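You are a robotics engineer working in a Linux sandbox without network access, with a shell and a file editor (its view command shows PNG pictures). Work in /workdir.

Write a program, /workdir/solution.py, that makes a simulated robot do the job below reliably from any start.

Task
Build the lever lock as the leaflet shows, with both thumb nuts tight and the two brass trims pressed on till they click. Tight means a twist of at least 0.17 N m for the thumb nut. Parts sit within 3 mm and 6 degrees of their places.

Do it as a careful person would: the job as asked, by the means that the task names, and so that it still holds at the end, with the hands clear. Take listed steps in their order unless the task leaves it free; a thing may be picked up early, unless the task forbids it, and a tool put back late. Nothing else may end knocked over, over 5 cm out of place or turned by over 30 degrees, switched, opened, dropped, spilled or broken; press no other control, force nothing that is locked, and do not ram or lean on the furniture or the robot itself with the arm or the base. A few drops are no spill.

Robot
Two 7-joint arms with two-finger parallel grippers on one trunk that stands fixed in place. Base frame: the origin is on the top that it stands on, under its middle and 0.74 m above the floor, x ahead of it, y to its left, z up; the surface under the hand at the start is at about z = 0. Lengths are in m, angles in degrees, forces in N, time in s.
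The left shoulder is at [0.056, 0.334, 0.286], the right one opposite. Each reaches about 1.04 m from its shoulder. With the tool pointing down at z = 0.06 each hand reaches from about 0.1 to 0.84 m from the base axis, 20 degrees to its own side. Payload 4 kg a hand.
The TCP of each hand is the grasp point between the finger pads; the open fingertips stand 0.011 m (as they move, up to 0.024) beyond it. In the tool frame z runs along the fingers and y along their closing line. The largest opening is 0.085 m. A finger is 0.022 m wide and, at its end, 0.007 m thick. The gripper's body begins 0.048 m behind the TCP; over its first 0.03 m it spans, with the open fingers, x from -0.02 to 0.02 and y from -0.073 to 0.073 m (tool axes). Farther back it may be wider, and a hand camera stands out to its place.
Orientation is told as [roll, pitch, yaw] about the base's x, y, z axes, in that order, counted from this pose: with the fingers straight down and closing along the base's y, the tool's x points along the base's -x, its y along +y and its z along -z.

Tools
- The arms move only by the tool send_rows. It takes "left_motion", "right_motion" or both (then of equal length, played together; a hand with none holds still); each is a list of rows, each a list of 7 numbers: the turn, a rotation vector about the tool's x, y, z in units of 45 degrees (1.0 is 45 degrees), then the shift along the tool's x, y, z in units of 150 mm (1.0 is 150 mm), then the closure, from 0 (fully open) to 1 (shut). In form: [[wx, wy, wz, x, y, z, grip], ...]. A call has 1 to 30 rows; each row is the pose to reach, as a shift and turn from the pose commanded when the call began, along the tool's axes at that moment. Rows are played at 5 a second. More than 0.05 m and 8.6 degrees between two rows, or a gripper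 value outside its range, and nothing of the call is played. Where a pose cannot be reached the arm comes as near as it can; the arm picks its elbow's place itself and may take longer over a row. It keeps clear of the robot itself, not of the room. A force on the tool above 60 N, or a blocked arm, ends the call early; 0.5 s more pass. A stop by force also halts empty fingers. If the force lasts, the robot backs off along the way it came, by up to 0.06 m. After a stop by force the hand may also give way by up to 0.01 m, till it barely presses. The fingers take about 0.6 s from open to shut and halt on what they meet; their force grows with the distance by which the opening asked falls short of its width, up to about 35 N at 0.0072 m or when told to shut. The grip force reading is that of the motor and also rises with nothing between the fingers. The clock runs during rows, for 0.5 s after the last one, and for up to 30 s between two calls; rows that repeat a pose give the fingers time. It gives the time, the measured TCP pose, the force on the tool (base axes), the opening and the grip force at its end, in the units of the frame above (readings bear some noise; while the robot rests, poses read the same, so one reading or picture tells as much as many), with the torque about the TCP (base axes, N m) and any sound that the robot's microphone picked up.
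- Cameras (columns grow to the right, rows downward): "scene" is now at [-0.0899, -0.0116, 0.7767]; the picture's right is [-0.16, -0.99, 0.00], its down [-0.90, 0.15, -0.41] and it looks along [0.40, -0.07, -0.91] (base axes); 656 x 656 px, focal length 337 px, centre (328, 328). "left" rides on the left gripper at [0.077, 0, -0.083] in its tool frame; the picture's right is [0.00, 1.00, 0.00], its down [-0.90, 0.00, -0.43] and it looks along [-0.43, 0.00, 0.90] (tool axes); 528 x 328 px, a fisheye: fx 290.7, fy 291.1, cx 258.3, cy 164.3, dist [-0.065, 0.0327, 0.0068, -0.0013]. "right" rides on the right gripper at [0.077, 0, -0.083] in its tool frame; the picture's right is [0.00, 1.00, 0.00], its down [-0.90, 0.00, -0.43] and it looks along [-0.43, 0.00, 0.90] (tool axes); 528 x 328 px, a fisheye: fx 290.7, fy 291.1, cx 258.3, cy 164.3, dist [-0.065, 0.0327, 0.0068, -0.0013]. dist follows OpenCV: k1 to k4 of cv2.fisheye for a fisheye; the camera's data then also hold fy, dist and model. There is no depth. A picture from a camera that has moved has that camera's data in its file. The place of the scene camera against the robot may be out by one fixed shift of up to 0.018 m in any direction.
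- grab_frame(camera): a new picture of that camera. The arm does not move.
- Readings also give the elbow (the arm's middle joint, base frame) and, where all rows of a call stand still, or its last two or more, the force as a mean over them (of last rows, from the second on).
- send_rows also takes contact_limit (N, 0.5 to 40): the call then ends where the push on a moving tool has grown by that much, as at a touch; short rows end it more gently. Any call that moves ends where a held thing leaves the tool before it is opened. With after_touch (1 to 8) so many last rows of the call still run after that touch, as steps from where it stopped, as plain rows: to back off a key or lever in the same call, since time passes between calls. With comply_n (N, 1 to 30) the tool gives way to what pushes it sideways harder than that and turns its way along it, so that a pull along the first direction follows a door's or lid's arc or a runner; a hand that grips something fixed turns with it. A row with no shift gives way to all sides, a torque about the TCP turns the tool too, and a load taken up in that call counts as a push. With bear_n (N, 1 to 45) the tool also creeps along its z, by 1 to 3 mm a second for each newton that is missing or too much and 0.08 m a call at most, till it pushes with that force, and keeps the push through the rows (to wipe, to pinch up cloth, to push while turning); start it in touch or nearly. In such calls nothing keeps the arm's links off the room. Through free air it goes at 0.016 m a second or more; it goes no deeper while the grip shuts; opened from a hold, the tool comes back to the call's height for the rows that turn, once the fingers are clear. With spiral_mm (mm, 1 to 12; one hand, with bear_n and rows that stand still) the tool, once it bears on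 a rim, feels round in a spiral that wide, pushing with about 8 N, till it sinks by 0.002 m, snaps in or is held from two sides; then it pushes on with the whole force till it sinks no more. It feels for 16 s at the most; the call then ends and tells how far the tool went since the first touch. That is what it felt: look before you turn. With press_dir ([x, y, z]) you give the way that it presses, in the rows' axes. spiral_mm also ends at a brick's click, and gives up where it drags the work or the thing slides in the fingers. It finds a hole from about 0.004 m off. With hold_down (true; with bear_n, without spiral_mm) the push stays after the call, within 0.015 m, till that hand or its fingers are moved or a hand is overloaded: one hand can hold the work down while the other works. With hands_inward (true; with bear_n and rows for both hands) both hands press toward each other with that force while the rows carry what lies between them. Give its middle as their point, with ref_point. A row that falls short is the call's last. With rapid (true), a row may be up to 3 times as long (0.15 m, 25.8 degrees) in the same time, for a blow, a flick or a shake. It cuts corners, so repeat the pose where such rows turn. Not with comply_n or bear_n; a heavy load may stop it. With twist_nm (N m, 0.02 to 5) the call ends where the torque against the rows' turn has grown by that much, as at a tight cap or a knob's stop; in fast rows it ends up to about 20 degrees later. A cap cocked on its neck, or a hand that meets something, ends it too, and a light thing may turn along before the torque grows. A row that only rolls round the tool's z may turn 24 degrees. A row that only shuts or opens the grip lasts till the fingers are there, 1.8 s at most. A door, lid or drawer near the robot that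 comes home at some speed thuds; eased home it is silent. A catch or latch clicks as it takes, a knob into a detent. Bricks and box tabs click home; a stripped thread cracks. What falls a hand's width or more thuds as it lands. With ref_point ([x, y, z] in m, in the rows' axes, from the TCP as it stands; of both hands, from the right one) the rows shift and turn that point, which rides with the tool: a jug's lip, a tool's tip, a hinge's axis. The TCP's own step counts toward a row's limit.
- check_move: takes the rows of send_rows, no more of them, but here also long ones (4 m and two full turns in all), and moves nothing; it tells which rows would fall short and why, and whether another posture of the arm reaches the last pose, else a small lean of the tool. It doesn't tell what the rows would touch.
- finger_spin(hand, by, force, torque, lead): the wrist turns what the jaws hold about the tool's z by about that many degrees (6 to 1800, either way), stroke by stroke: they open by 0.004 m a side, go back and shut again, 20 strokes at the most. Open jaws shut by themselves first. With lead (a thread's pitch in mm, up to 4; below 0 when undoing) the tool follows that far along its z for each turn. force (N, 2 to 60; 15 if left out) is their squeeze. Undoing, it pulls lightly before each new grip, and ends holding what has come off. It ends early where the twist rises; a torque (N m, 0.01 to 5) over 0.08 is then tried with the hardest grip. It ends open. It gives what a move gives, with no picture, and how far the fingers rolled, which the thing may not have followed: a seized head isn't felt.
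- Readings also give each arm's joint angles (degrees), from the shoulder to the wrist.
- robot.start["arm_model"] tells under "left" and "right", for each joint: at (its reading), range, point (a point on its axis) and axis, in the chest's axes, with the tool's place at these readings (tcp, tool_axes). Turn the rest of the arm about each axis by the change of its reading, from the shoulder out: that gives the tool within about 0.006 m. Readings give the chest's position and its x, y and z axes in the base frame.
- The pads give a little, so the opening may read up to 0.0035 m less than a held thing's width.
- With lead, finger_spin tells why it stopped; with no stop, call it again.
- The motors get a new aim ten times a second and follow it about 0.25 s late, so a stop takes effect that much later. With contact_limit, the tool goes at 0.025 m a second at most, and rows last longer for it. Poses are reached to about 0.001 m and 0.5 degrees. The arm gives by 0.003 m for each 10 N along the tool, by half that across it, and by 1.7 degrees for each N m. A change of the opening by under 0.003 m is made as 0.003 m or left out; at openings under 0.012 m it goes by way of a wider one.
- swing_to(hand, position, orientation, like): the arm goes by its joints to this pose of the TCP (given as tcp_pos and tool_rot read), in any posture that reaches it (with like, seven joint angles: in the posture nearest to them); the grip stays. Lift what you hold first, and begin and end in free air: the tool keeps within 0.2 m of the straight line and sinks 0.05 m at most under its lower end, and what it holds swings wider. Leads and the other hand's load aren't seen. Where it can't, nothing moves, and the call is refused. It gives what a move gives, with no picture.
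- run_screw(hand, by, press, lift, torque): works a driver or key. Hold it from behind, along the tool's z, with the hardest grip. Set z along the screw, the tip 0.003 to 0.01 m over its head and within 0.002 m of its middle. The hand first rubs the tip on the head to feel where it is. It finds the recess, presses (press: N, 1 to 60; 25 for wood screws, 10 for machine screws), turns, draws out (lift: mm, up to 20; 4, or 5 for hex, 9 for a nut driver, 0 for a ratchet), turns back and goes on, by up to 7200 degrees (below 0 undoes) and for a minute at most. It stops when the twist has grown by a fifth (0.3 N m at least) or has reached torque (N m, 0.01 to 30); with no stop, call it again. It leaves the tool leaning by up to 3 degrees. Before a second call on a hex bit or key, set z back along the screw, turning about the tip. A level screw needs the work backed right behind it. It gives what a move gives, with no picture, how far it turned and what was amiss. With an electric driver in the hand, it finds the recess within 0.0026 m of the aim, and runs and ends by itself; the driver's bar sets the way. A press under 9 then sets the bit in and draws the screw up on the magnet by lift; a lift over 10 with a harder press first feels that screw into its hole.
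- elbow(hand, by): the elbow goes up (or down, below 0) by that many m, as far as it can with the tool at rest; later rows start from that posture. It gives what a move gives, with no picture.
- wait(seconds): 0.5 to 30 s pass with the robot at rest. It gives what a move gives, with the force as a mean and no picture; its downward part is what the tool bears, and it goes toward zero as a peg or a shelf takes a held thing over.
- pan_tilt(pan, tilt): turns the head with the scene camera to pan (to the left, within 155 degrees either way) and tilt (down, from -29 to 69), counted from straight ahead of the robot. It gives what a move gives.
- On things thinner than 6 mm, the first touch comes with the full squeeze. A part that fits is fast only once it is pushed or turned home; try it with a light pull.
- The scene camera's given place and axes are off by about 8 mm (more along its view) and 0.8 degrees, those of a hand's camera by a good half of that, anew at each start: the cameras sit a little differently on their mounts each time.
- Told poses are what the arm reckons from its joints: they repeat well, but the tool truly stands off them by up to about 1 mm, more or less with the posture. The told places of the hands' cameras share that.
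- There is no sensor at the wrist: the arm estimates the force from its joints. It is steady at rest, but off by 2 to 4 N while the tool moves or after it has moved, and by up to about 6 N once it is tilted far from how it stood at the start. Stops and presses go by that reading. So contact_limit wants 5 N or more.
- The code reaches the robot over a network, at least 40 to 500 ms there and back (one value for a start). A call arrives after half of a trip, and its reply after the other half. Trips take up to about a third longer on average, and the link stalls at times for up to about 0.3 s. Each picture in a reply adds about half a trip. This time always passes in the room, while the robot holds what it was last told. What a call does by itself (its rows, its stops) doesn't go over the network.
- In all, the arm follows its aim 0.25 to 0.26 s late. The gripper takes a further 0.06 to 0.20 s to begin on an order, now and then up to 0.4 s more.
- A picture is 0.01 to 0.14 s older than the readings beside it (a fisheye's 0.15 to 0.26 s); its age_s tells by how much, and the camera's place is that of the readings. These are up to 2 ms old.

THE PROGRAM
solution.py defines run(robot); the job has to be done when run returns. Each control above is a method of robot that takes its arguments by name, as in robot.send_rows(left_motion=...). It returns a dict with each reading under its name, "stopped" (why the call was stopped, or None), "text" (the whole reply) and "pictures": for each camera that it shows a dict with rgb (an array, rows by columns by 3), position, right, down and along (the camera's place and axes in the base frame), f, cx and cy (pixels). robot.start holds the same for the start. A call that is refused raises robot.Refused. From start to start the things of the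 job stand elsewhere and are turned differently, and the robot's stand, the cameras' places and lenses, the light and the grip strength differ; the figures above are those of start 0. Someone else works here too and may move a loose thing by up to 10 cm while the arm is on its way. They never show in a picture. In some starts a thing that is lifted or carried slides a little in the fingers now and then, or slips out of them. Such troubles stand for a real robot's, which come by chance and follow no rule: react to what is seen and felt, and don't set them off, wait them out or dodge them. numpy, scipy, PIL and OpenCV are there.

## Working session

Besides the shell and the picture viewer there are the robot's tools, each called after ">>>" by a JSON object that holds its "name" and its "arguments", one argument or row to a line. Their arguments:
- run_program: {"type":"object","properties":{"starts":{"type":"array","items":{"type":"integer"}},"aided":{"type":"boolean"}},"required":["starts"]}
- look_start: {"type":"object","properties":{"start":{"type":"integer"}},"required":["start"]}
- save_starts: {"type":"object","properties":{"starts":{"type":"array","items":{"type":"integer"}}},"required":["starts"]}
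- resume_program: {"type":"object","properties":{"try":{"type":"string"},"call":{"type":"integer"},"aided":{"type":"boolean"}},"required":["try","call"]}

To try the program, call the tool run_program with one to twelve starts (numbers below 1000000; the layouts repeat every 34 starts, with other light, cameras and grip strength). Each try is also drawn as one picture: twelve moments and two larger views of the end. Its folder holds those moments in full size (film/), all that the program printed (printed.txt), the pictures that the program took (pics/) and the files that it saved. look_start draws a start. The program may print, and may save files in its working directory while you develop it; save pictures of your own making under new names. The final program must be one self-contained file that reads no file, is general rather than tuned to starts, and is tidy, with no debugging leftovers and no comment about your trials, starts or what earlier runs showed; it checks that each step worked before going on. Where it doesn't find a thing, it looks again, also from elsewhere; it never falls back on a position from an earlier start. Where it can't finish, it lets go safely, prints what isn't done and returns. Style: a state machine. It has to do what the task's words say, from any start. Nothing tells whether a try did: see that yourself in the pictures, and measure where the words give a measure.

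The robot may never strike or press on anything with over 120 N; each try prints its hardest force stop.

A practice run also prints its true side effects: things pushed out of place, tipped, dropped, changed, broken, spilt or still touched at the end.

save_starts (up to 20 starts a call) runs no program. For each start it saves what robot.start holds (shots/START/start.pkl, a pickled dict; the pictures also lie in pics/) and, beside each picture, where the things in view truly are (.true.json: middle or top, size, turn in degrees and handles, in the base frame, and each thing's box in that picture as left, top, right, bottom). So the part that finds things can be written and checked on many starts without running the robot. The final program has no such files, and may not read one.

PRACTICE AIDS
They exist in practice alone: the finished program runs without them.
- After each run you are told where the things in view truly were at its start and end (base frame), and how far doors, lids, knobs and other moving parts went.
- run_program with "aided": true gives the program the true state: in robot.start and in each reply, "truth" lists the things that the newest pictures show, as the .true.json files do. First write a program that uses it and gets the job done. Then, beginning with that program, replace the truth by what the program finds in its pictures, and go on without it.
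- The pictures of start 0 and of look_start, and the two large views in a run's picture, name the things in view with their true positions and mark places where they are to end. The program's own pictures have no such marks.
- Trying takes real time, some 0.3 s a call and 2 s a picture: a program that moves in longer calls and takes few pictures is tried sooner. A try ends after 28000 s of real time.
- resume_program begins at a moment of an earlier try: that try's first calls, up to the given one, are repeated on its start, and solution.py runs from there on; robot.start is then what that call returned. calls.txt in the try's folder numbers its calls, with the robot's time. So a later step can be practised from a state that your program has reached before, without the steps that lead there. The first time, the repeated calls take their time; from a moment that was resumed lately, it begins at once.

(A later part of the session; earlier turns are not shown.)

View /workdir/v/m.png

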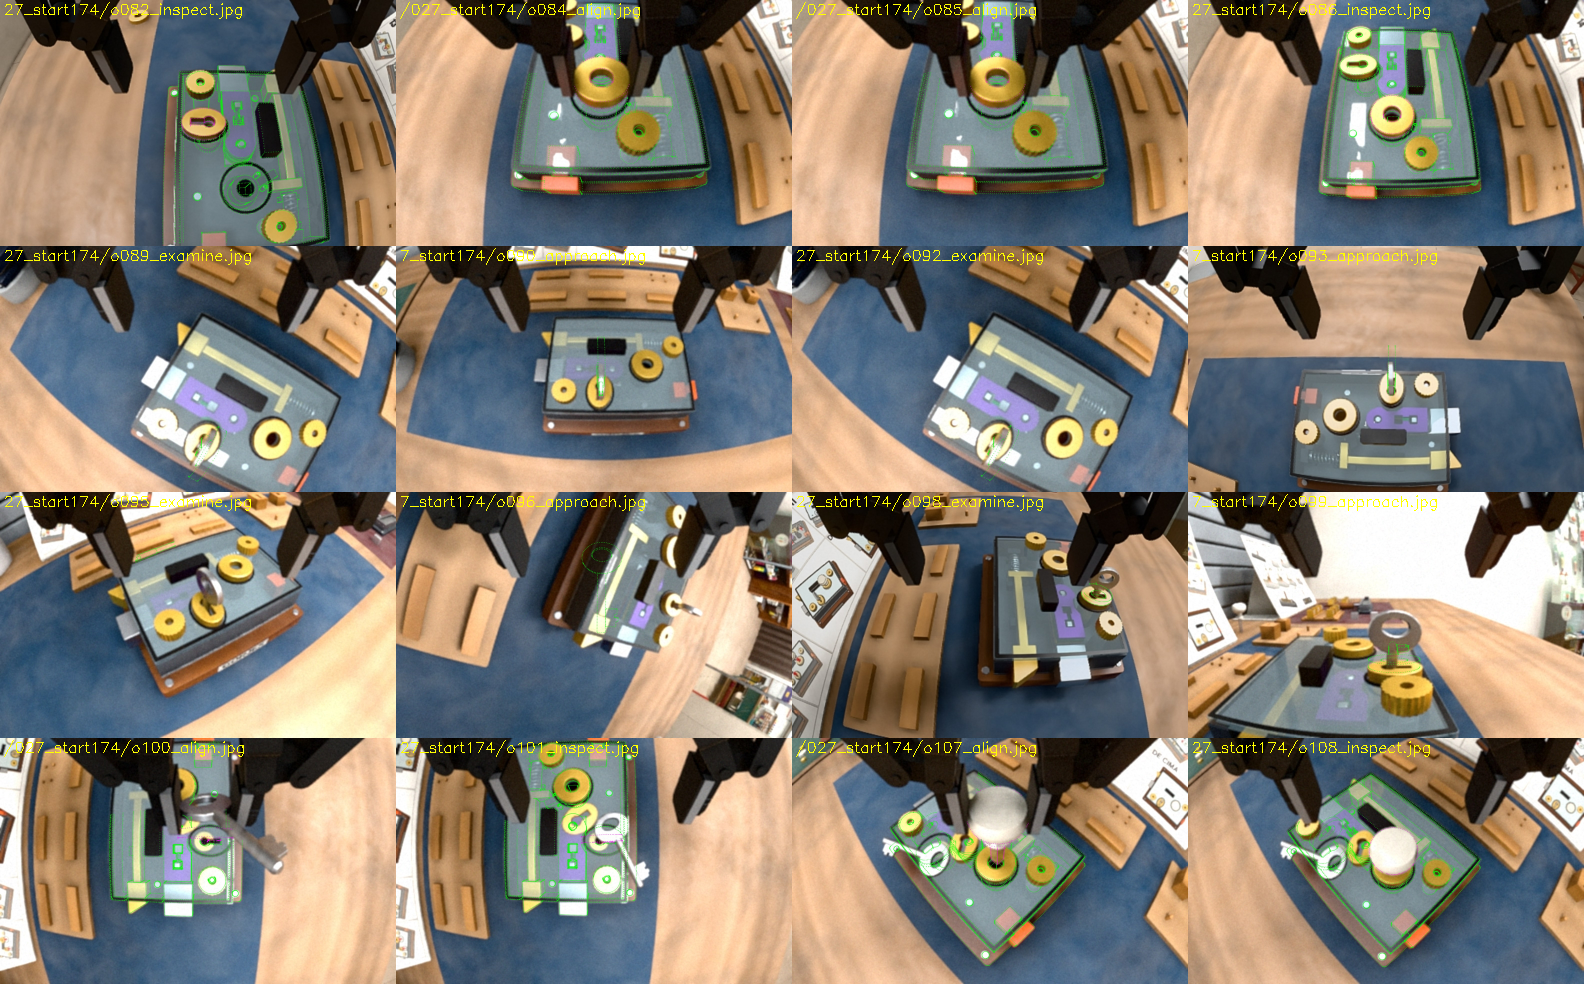

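```bash
cd /workdir && ls && wc -l src/*.py
```

```text
build.sh
dev
l.sh
m.py
mont.py
pics
runs
shots
show.py
solution.py
src
src_v1
src_v2
src_v3
start0
v
   298 src/10_geometry.py
   103 src/20_shapes.py
   188 src/25_parts.py
   316 src/30_pictures.py
   448 src/40_finding.py
   291 src/50_limb.py
   225 src/60_arm.py
    63 src/65_views.py
   290 src/70_planning.py
   483 src/80_job.py
  2705 total
```

```bash
cd /workdir && cat src/80_job.py
```

```text
# ----------------------------------------------------------------------------------------------
# The job: a state machine in which each state is a method that gives the next one
# ----------------------------------------------------------------------------------------------

class Job:
    # How far round the place where a part was lost each search goes, and from what height.
    SEARCHES = (130, 190), (200, 160), (np.inf, 240), (90, 130), (np.inf, 170), (np.inf, 200)

    def __init__(self, robot):
        self.cell = Cell(robot)
        self.lookout = Lookout(self.cell)
        self.bench = self.planner = self.plan = self.part = self.lost = self.goal = None
        self.entry, self.placed, self.pressed = 0.0, False, False
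        self.tries, self.poked, self.flaws = collections.Counter(), [], []

    def run(self, state):
        while state:
            try:
                state = state()
            except Trouble as trouble:
                print(f"{self.kind.name}: {trouble}")
                state = self.note_slip if isinstance(trouble, Slipped) else self.recover
            except Stuck as reason:
                print(f"{self.kind.name}: {reason}")
                state = self.pass_over if self.placed else self.give_up

    @property
    def arm(self):
        return self.plan.arm

    @property
    def step(self):
        return STEPS[min(len(self.bench.fitted), len(STEPS) - 1) if self.bench else 0]

    @property
    def kind(self):
        return self.step[0]

    def seat(self, case):
        """The pose in which the next part is let go."""
        return case @ shift(z=self.kind.drop) @ self.step[1]

    def count(self, what, limit):
        self.tries[what] += 1
        if self.tries[what] > limit:
            raise Stuck(f"too many tries to {what}")
        return self.tries[what]

    # Looking round

    def find_case(self):
        turn_of_head = (None, 0, 40, -40)[self.count("find the case", 4) - 1]
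        reply = self.cell.reading
        if turn_of_head is not None:
            self.cell.call("pan_tilt", pan=turn_of_head, tilt=60)
            reply = self.cell.call("grab_frame", camera="scene")
        limbs = [arm.limb for arm in self.cell.arms]
        for _, guess in case_guesses(Picture(reply["pictures"]["scene"], "scene"))[:3]:
            self.cell.room = Room(level(guess), limbs)
            picture, _ = self.lookout.look(apply(level(guess), grid((-90, 0, 90), (-80, 0, 80), 30)), 160, sight=300)
            case, worth = see_case(picture, level(guess), 30)
            note("case", case[:3, 3], yaw_of(case), worth)
            if worth > 0.45:
                self.cell.room = Room(level(case), limbs)
                self.bench = Bench(level(case), self.cell.room)
                self.planner = Planner(self.bench)
                self.bench.observe(picture)
                return self.survey
        return self.find_case

    def scan(self, spots, height, kinds):
        """Looks at the spots until all parts of these kinds have been seen for sure."""
        while len(spots) > 2 and set(kinds) & set(self.bench.missing()):
            try:
                picture, shown = self.lookout.look(spots, height, sight=1.9 * height)
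            except NoWay:
                return
            self.bench.observe(picture)
            note("scan", len(spots), shown.sum(), [kind.name for kind in self.bench.missing()])
            if not shown.any():
                return
            spots = spots[~shown]

    def survey(self):
        self.scan(self.bench.spots(), 240, self.bench.wanted)
        return self.choose

    def seek(self):
        """Looks for the next part round the place where it was lost and all over the bench, in turn."""
        attempt = self.count("find it", len(self.SEARCHES))
        spots, (radius, height) = self.bench.spots(), self.SEARCHES[attempt - 1]
        if attempt > 1:
            self.bench.strayed = self.kind
        if self.lost is not None:
            self.scan(spots[length((spots - self.lost)[:, :2]) < radius], height, [self.kind])
        elif radius == np.inf:
            self.scan(spots, height, [self.kind])
        return self.seek if len(self.bench.of_kind(self.kind)) < self.bench.wanted.count(self.kind) else self.choose

    def lose(self, point):
        self.lost, self.tries["find it"] = point, 0

    def doubt(self, pose):
        """Notes that the part may lie anyhow near this pose."""
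        self.bench.replace(self.part, Part(self.kind, pose, Bench.DOUBTFUL + 0.01, strayed=True))
        self.bench.strayed = self.kind
        self.lose(apply(pose, self.kind.middle))
        return self.choose

    def miss(self, pictures):
        """Forgets the part, which is not where it was thought to be, and looks for it elsewhere in these pictures."""
        self.bench.refute(self.part)
        for picture in pictures:
            self.bench.observe(picture)
        return self.seek

    def examine(self):
        """Looks from two sides at a part that has strayed, to learn how it lies."""
        self.count("make out how it lies", 16)
        part, (kind, place), pictures = self.part, self.step, []
        spots = np.r_[part.points[::len(part.points) // 24 + 1], part.middle + grid((-25, 0, 25), (-25, 0, 25), 5)]
        with contextlib.suppress(NoWay):
            for _ in range(2):
                eyes = [picture.eye for picture in pictures]
                pictures.append(self.lookout.look(spots, 130, eyes, 290, self.bench.things(part))[0])
        if not pictures:
            return self.miss(pictures)
        if kind is not NUT and self.astray(part)[0] < 30 and self.settle(self.bench.sits(pictures, kind, place)):
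            return self.accept
        found = self.bench.identify(pictures, part)
        note("examined", found.worth, found.middle, found.middle - part.middle, kind.tilt(found.pose), self.astray(found))
        for picture in pictures: show(picture, [(kind.shape, found.pose)])
        if found.worth < 0.45:
            return self.miss(pictures)
        found.worth, found.views = max(found.worth, Bench.SURE + 0.01), pictures
        self.bench.replace(part, found)
        self.part, self.lost = found, found.middle
        if kind is not NUT and np.all(self.astray(found) < (2.2, 4.5)) and self.settle(place):
            return self.accept
        self.placed &= np.all(self.astray(found) < (6, 15))
        self.bench.observe(pictures[-1], found)
        return self.choose

    def astray(self, part):
        """By what distance and angle the part is off its place in the lock."""
        place, middle = self.bench.case @ self.step[1], shift(*part.kind.middle)
        return min((apart(part.pose @ twin @ middle, place @ middle) for twin in part.kind.twins), key=lambda off: off[1])

    # Taking a part

    def choose(self):
        if len(self.bench.fitted) == len(STEPS):
            return self.finish
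        parts = self.bench.of_kind(self.kind)
        parts = [part for part in parts if part.strayed][:1] or parts
        if not parts:
            return self.seek
        self.part = parts[0]
        if self.part.strayed and not self.part.views:
            return self.examine
        willing = [arm for arm in self.cell.arms if self.tries[arm.side] <= self.tries[self.cell.other(arm).side] + 1]
        goal = self.seat(self.bench.case)
        plan = self.planner.plan(willing, parts, goal) or (len(willing) < 2 and self.planner.plan(self.cell.arms, parts, goal))
        if not plan:
            self.count("find a way to take it", 3)
            return self.doubt(self.part.pose)
        self.plan, self.part = plan, plan.part
        note("plan", self.kind.name, self.arm.side, plan.cost, plan.final, 180 - tilt_of(plan.take.tool), 180 - tilt_of(plan.put.tool), plan.take.cost, plan.put.cost, plan.width, self.kind.tilt(plan.put.pose))
        return self.approach

    def hover(self, tool, distance, least):
        """The pose this far back from the given one, raised till the fingers can open, and how far they can: `least` or more."""
        pose = backed(tool, distance)
        headroom = Relief(pose[:3, 3], self.bench.things()).headroom(apply(pose, hand_points(WIDE, 50, 15)), 6)
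        pose = shift(z=max(0, 6 - headroom)) @ pose
        clear = (opening for opening in (WIDE, 65, 45) if self.cell.room.clearance(apply(pose, hand_points(opening))) > 5)
        return pose, max(least, next(clear, least))

    def approach(self):
        """Goes over the part and looks whether it still lies as it did."""
        self.count("get at it", 16)
        arm, part, take = self.arm, self.part, self.plan.take
        hover, opening = self.hover(take.tool, 45, take.opening)
        if opening < arm.asked_opening:
            arm.open(opening)
        self.cell.travel(arm, [raised(hover), hover, take.tool])
        arm.move(hover, opening, step=25, rest=1)
        picture, known = arm.look(), len(part.views) > 1 or part.strayed
        if self.bench.share_shown(picture, part) < 0.35:
            note("hidden", self.bench.share_shown(picture, part))
            return self.grasp if part.views else self.doubt(part.pose)
        now = self.bench.confirm(picture, part) if known else self.bench.measure(picture, part)
        note("close look", now.worth, (inverse(part.pose) @ now.pose)[:3, 3], rotation_vector(inverse(part.pose) @ now.pose), len(part.views))
        if part.strayed: show(picture, [(part.kind.shape, now.pose)])
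        if now.worth < 0.27:
            self.lose(part.middle)
            return self.miss([picture])
        if known:
            self.plan = self.plan._replace(take=take._replace(tool=now.pose @ inverse(part.pose) @ take.tool))
            part.pose = now.pose
            return self.grasp
        if now.worth < 0.46:
            return self.doubt(now.pose)
        part.pose, part.worth, part.eye, part.views = now.pose, max(now.worth, Bench.SURE + 0.01), now.eye, now.views
        self.bench.observe(picture, part)
        again = self.planner.stand(self.plan, part.pose)
        if again and again.cost < take.cost + 1 and np.all(apart(again.tool, take.tool) < (15, 25)):
            self.plan = self.plan._replace(take=again)
            return self.grasp
        state = self.choose()
        if state == self.approach and self.part is part and self.arm is arm:
            if np.all(apart(self.plan.take.tool, take.tool) < (15, 25)):
                return self.grasp
        return state

    def grasp(self):
        arm, take, width = self.arm, self.plan.take, self.plan.width
        arm.move(self.hover(take.tool, 30, take.opening)[0], take.opening, step=15, rest=2)
        fingers = apply(take.tool, hand_points(take.opening))
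        depth = -Relief(take.tool[:3, 3], self.bench.things()).headroom(fingers, 12)
        arm.move(backed(take.tool, min(max(depth, 0) + 8, length((arm.aim - take.tool)[:3, 3]))), step=6)
        arm.feel(take.tool, step=2)
        off = (inverse(arm.tool) @ take.tool)[:3, 3]
        note("down", off, take.opening, arm.opening)
        blocked = arm.tool[2, 3] - take.tool[2, 3] > 2.5
        if blocked or not arm.close_on(width):
            note("closed", arm.opening, width)
            arm.open(take.opening)
            self.planner.failed.append(take.tool)
            self.doubt(self.part.pose)
            raise Trouble("the fingers met something beside it" if blocked else "the fingers did not close on it")
        note("closed", arm.opening, width, arm.read("ft_force"))
        self.plan = self.plan._replace(held=shift(off[0], 0, off[2]) @ self.plan.held)
        arm.load, arm.gripped, self.placed = load_of(self.kind, self.plan.held), arm.opening, False
        closed = arm.aim
        if self.kind is NUT and self.plan.final and self.astray(self.part)[0] < 9:
            if arm.move(shift(z=10) @ closed, step=2, contact_limit=12):
                arm.move(closed)
                self.goal = level(closed @ self.plan.held, self.seat(self.bench.case)[2, 3])
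                return self.screw
        arm.move(shift(z=20) @ closed, step=5)
        return self.gauge if self.kind is KNOB and self.plan.final else self.carry

    def gauge(self):
        """Measures how the knob's square spindle is turned, against several backgrounds until they agree."""
        arm, held, base = self.arm, self.plan.held, self.arm.aim
        fingers = apply(base, np.r_[apply(held, KNOB.shape.points), hand_points(self.plan.width)])
        lift = max(0, 10 - Relief(base[:3, 3], self.bench.things(self.part)).headroom(fingers, 45))
        votes = np.array([(0, 0.3)])
        for z, yaw in (0, 0), (lift + 15, 0), (lift + 15, 30), (lift + 15, -30), (lift + 40, -60), (lift + 40, 0), (lift + 40, 60):
            tool = about(base, yaw) @ shift(z=z) @ base
            if yaw and not self.cell.passes(arm, tool):
                continue
            arm.move(tool, step=15)
            picture = arm.look()
            votes = np.r_[votes, [see_spindle(picture, fit([picture], KNOB_HEAD, arm.tool @ held, [1, 1, 1, 0.5, 0.5, 0]))]]
            offsets = wrap(votes[:, 0] - votes[:, :1], 90)
            support = votes[:, 1] * np.exp(-(offsets / 3.5) ** 2)
            best = support.sum(1).argmax()
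            if support[best].sum() > 3.3:
                break
        held = held @ turn(z=votes[best, 0] + np.average(offsets[best], weights=support[best]))
        note("gauge", votes, yaw_of(inverse(self.plan.held) @ held))
        self.plan = self.plan._replace(held=held)
        put = self.planner.stand(self.plan, self.seat(self.bench.case), seat=True)
        if not put:
            return self.set_down
        self.plan = self.plan._replace(put=put)
        return self.carry

    # Putting it in its place

    def carry(self):
        arm, put = self.arm, self.plan.put
        points = np.r_[apply(put.pose, self.kind.shape.points), apply(put.tool, hand_points(self.plan.width))]
        self.entry = max(4, -Relief(put.pose[:3, 3], self.bench.things(self.part)).headroom(points, 3))
        self.goal = put.pose
        above = shift(z=self.entry + 6) @ put.pose @ inverse(self.plan.held)
        turns = strokes(put.pose, put.tool) if self.plan.final and self.kind is NUT else []
        self.cell.bring(arm, [above, put.tool, *turns], apply(inverse(put.tool), points), self.bench.things(self.part))
        arm.move(above, step=6)
        self.tries["insert"] = 0
        return self.align if self.plan.final else self.insert

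    def align(self):
        """Measures the case and the held part in one picture, so that the camera's own errors cancel."""
        arm, plan = self.arm, self.plan
        picture = arm.look()
        held, worth = see_held(picture, self.kind, plan.held, 0.05 if self.tries["insert"] else 0.25)
        case, borne_out = see_case(picture, self.bench.case, 0, [(self.kind.shape, arm.tool @ held)], self.bench.assembly())
        grip = shift(z=tip_depth(arm.opening) - 5); change = inverse(grip) @ held @ inverse(plan.held) @ grip
        note("align", borne_out, (inverse(self.bench.case) @ case)[:3, 3], "held", worth, change[:3, 3], rotation_vector(change))
        show(picture, [(self.bench.assembly(), case), (self.kind.shape, arm.tool @ held)])
        if borne_out < 0.25 or np.any(apart(case, self.bench.case) > (4, 2)):
            case = self.bench.case
        self.plan = plan._replace(held=held)
        if np.any(apart(inverse(held), inverse(plan.held)) > (2.5, 4)):
            self.count("follow its slides", 8)
            put = self.planner.stand(self.plan, self.seat(self.bench.case), seat=True)
            note("slid", put and put.cost)
            if not put:
                return self.set_down
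            self.plan = self.plan._replace(put=put)
            arm.load = load_of(self.kind, held)
            if np.any(apart(put.tool, plan.put.tool) > (15, 20)):
                return self.carry
        twin = inverse(self.seat(self.bench.case)) @ self.plan.put.pose
        self.goal = level(self.seat(case), self.seat(case)[2, 3]) @ twin
        return self.insert

    def insert(self):
        """Lowers the part by feel. Where it does not go in, it is measured anew, and then tried a little to each side."""
        arm, failures = self.arm, self.tries["insert"]
        aside = ((0, 0), (0, 0), (1.2, 0), (-1.2, 0), (0, 1), (0, -1), (2.4, 0), (-2.4, 0), (3.6, 0), (-3.6, 0))
        self.goal = shift(*apply(turn(z=yaw_of(arm.aim @ DOWN)), [*aside[failures], 0])) @ self.goal
        target = self.goal @ inverse(self.plan.held)
        above = shift(z=self.entry + 2) @ target
        arm.move(above, step=4)
        self.cell.sounds.clear()
        arm.feel(shift(z=-2) @ target)
        note("insert", (inverse(self.bench.case) @ arm.tool - inverse(self.bench.case) @ target)[:3, 3], arm.read("ft_force"))
        if arm.tool[2, 3] - target[2, 3] > self.kind.slack and self.plan.final:
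            self.tries["insert"] += 1
            arm.move(shift(z=4) @ above, step=4)
            if self.tries["insert"] == len(aside):
                raise Trouble("it does not go into its place")
            return self.align
        return self.screw if self.plan.final and self.kind is NUT else self.release

    def screw(self):
        """Runs the nut down in strokes round its stud, until the fingers slip on it under a firm twist."""
        arm, seated = self.arm, self.goal @ inverse(self.plan.held)
        height, half = arm.tool[2, 3] - seated[2, 3], STROKE / 2

        def sweep(start, end, z):
            return [about(self.goal, yaw) @ shift(z=z) @ seated for yaw in np.linspace(start, end, 13)]

        arm.play(sweep(0, -half, height - 1.5))
        arm.load, arm.gripped = NO_LOAD, None
        idle, firm = [0.0], 0
        while firm < 3 and height > -3:
            back, onward = sweep(-half, half, max(height, 0)), sweep(half, -half, max(height, 0) - 0.3)
            arm.play([arm.aim, *back, back[-1], *onward], [self.plan.put.opening] * 14 + [0] * 14)
            if not arm.holds(self.plan.width):
                break
            height -= STROKE / 360 * PITCH
            firm += arm.twist - np.median(idle) > TIGHT and height < 3
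            idle += [arm.twist] * bool(height > 3)
            note("~stroke", height, arm.twist, yaw_of(arm.tool @ inverse(arm.aim)), arm.read("wrist_torque")[2], arm.read("ft_force"), arm.opening)
        if firm < 3:
            arm.open(self.plan.put.opening)
            self.doubt(shift(z=max(height, 0)) @ self.goal)
            raise Trouble("it did not run down tight")
        note("tight", height)
        return self.release

    def release(self):
        arm, part, put = self.arm, self.part, self.plan.put
        arm.play([arm.tool if self.kind.drop else arm.aim])
        arm.open(put.opening)
        self.placed, self.pressed = self.plan.final, "snap" in self.cell.sounds
        part.pose, part.eye, part.views = put.pose, put.pose[:3, 3] + 300 * UP, []
        hover, opening = self.hover(arm.aim, 45, put.opening)
        arm.move(backed(arm.aim, 15), step=4)
        arm.move(hover, step=12)
        if self.plan.final:
            part.pose = shift(z=-self.kind.drop) @ put.pose
            arm.open(opening)
            return self.inspect
        self.count("take it anew", 8)
        return self.doubt(put.pose) if part.strayed else self.choose

    def inspect(self):
        """Looks whether the part sits in its place. A nut that came tight and a trim that clicked do."""
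        kind, place = self.step
        if self.settle(place if kind is NUT or self.pressed and kind in TRIMS else self.bench.sits([self.arm.look()], kind, place)):
            return self.accept
        self.count("get it to sit right", 4)
        return self.doubt(self.part.pose)

    def settle(self, place):
        """Notes where in the case the part sits; tells whether it does."""
        self.goal = place
        return place is not None

    def accept(self):
        self.part.pose = self.bench.case @ self.goal
        return self.press if self.kind in TRIMS and not self.pressed else self.note_done

    def press(self):
        """Pushes the trim with the fingertips, harder and harder, until it clicks."""
        pokes = self.planner.pokes([self.arm, self.cell.other(self.arm)], Part(self.kind, shift(z=-0.5) @ self.bench.case @ self.goal))
        arm, tool = next((poke for poke in pokes if all(apart(poke[1], old)[1] > 55 for old in self.poked)), pokes[0])
        above = shift(z=12) @ tool
        self.cell.travel(arm, [raised(above), tool])
        arm.move(above, POKE, step=15, rest=1)
        arm.feel(shift(z=-4) @ tool)
        self.cell.sounds.clear()
        self.poked.append(tool)
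        touch = arm.aim
        while "snap" not in self.cell.sounds and arm.read("ft_force")[2] < 54 and touch[2, 3] - arm.aim[2, 3] < 32:
            note("~push", touch[2, 3] - arm.aim[2, 3], arm.read("ft_force"), (arm.tool - tool)[:3, 3], arm.opening)
            if arm.move(shift(z=-3 if arm.read("ft_force")[2] < 42 else -1.2) @ arm.aim, step=1, rest=1):
                break
        note("press", self.cell.sounds, arm.read("ft_force"), (arm.tool - tool)[:3, 3], 180 - tilt_of(tool))
        arm.move(above, step=5)
        arm.rise()
        if "snap" not in self.cell.sounds:
            if len(self.poked) < 4:
                return self.press
            self.flaws.append(f"the {self.kind.name} did not click")
        return self.note_done

    def note_done(self):
        self.bench.fitted.append((self.kind, self.goal))
        self.bench.replace(self.part)
        self.bench.strayed, self.lost, self.placed, self.pressed = None, None, False, False
        self.bench.add([])
        for notes in self.tries, self.poked, self.planner.failed:
            notes.clear()
        return self.choose

    # Troubles, and the end

    def note_slip(self):
        pose = self.arm.tool @ self.plan.held
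        fall = Relief(pose[:3, 3], self.bench.things(self.part)).headroom(apply(pose, self.kind.shape.points))
        self.doubt(shift(z=-max(fall, 0)) @ pose)
        self.count("hold it", 8)
        self.back_off()
        return self.choose

    def back_off(self):
        self.arm.move(backed(self.arm.tool, 20), step=5)
        self.arm.rise()

    def recover(self):
        self.count("get over troubles", 10)
        if self.plan is None:
            return self.choose if self.bench else self.find_case
        self.tries[self.arm.side] += 1
        if self.arm.gripped:
            return self.set_down
        self.back_off()
        if self.tries["get over troubles"] > 1:
            self.cell.stand_back(self.bench.case[:3, 3] + 200 * UP)
        return self.choose

    def set_down(self):
        plan = self.planner.way_down(self.plan)
        if not plan:
            raise Stuck("there is no place to set it down")
        self.plan, self.part.strayed = plan, True
        return self.carry

    def pass_over(self):
        """Goes on with the next step when a part that was let go at its place cannot be seen there or set right."""
        self.flaws.append(f"the {self.kind.name} may not sit right")
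        self.goal = self.step[1]
        return self.note_done

    def give_up(self):
        for arm in self.cell.arms:
            with contextlib.suppress(Trouble):
                if arm.gripped:
                    arm.feel(shift(z=-arm.aim[2, 3]) @ arm.aim, step=3)
                    arm.open(arm.opening + 6)
            with contextlib.suppress(Trouble):
                arm.rise()
        left = STEPS[len(self.bench.fitted):] if self.bench else STEPS
        print("Not done:", ", ".join(kind.name for kind, _ in left))

    def finish(self):
        for arm in self.cell.arms:
            arm.rise()
        print("Not done: " + ", ".join(self.flaws) if self.flaws else "The lock is built.")


def run(robot):
    job = Job(robot)
    job.run(job.find_case)
```

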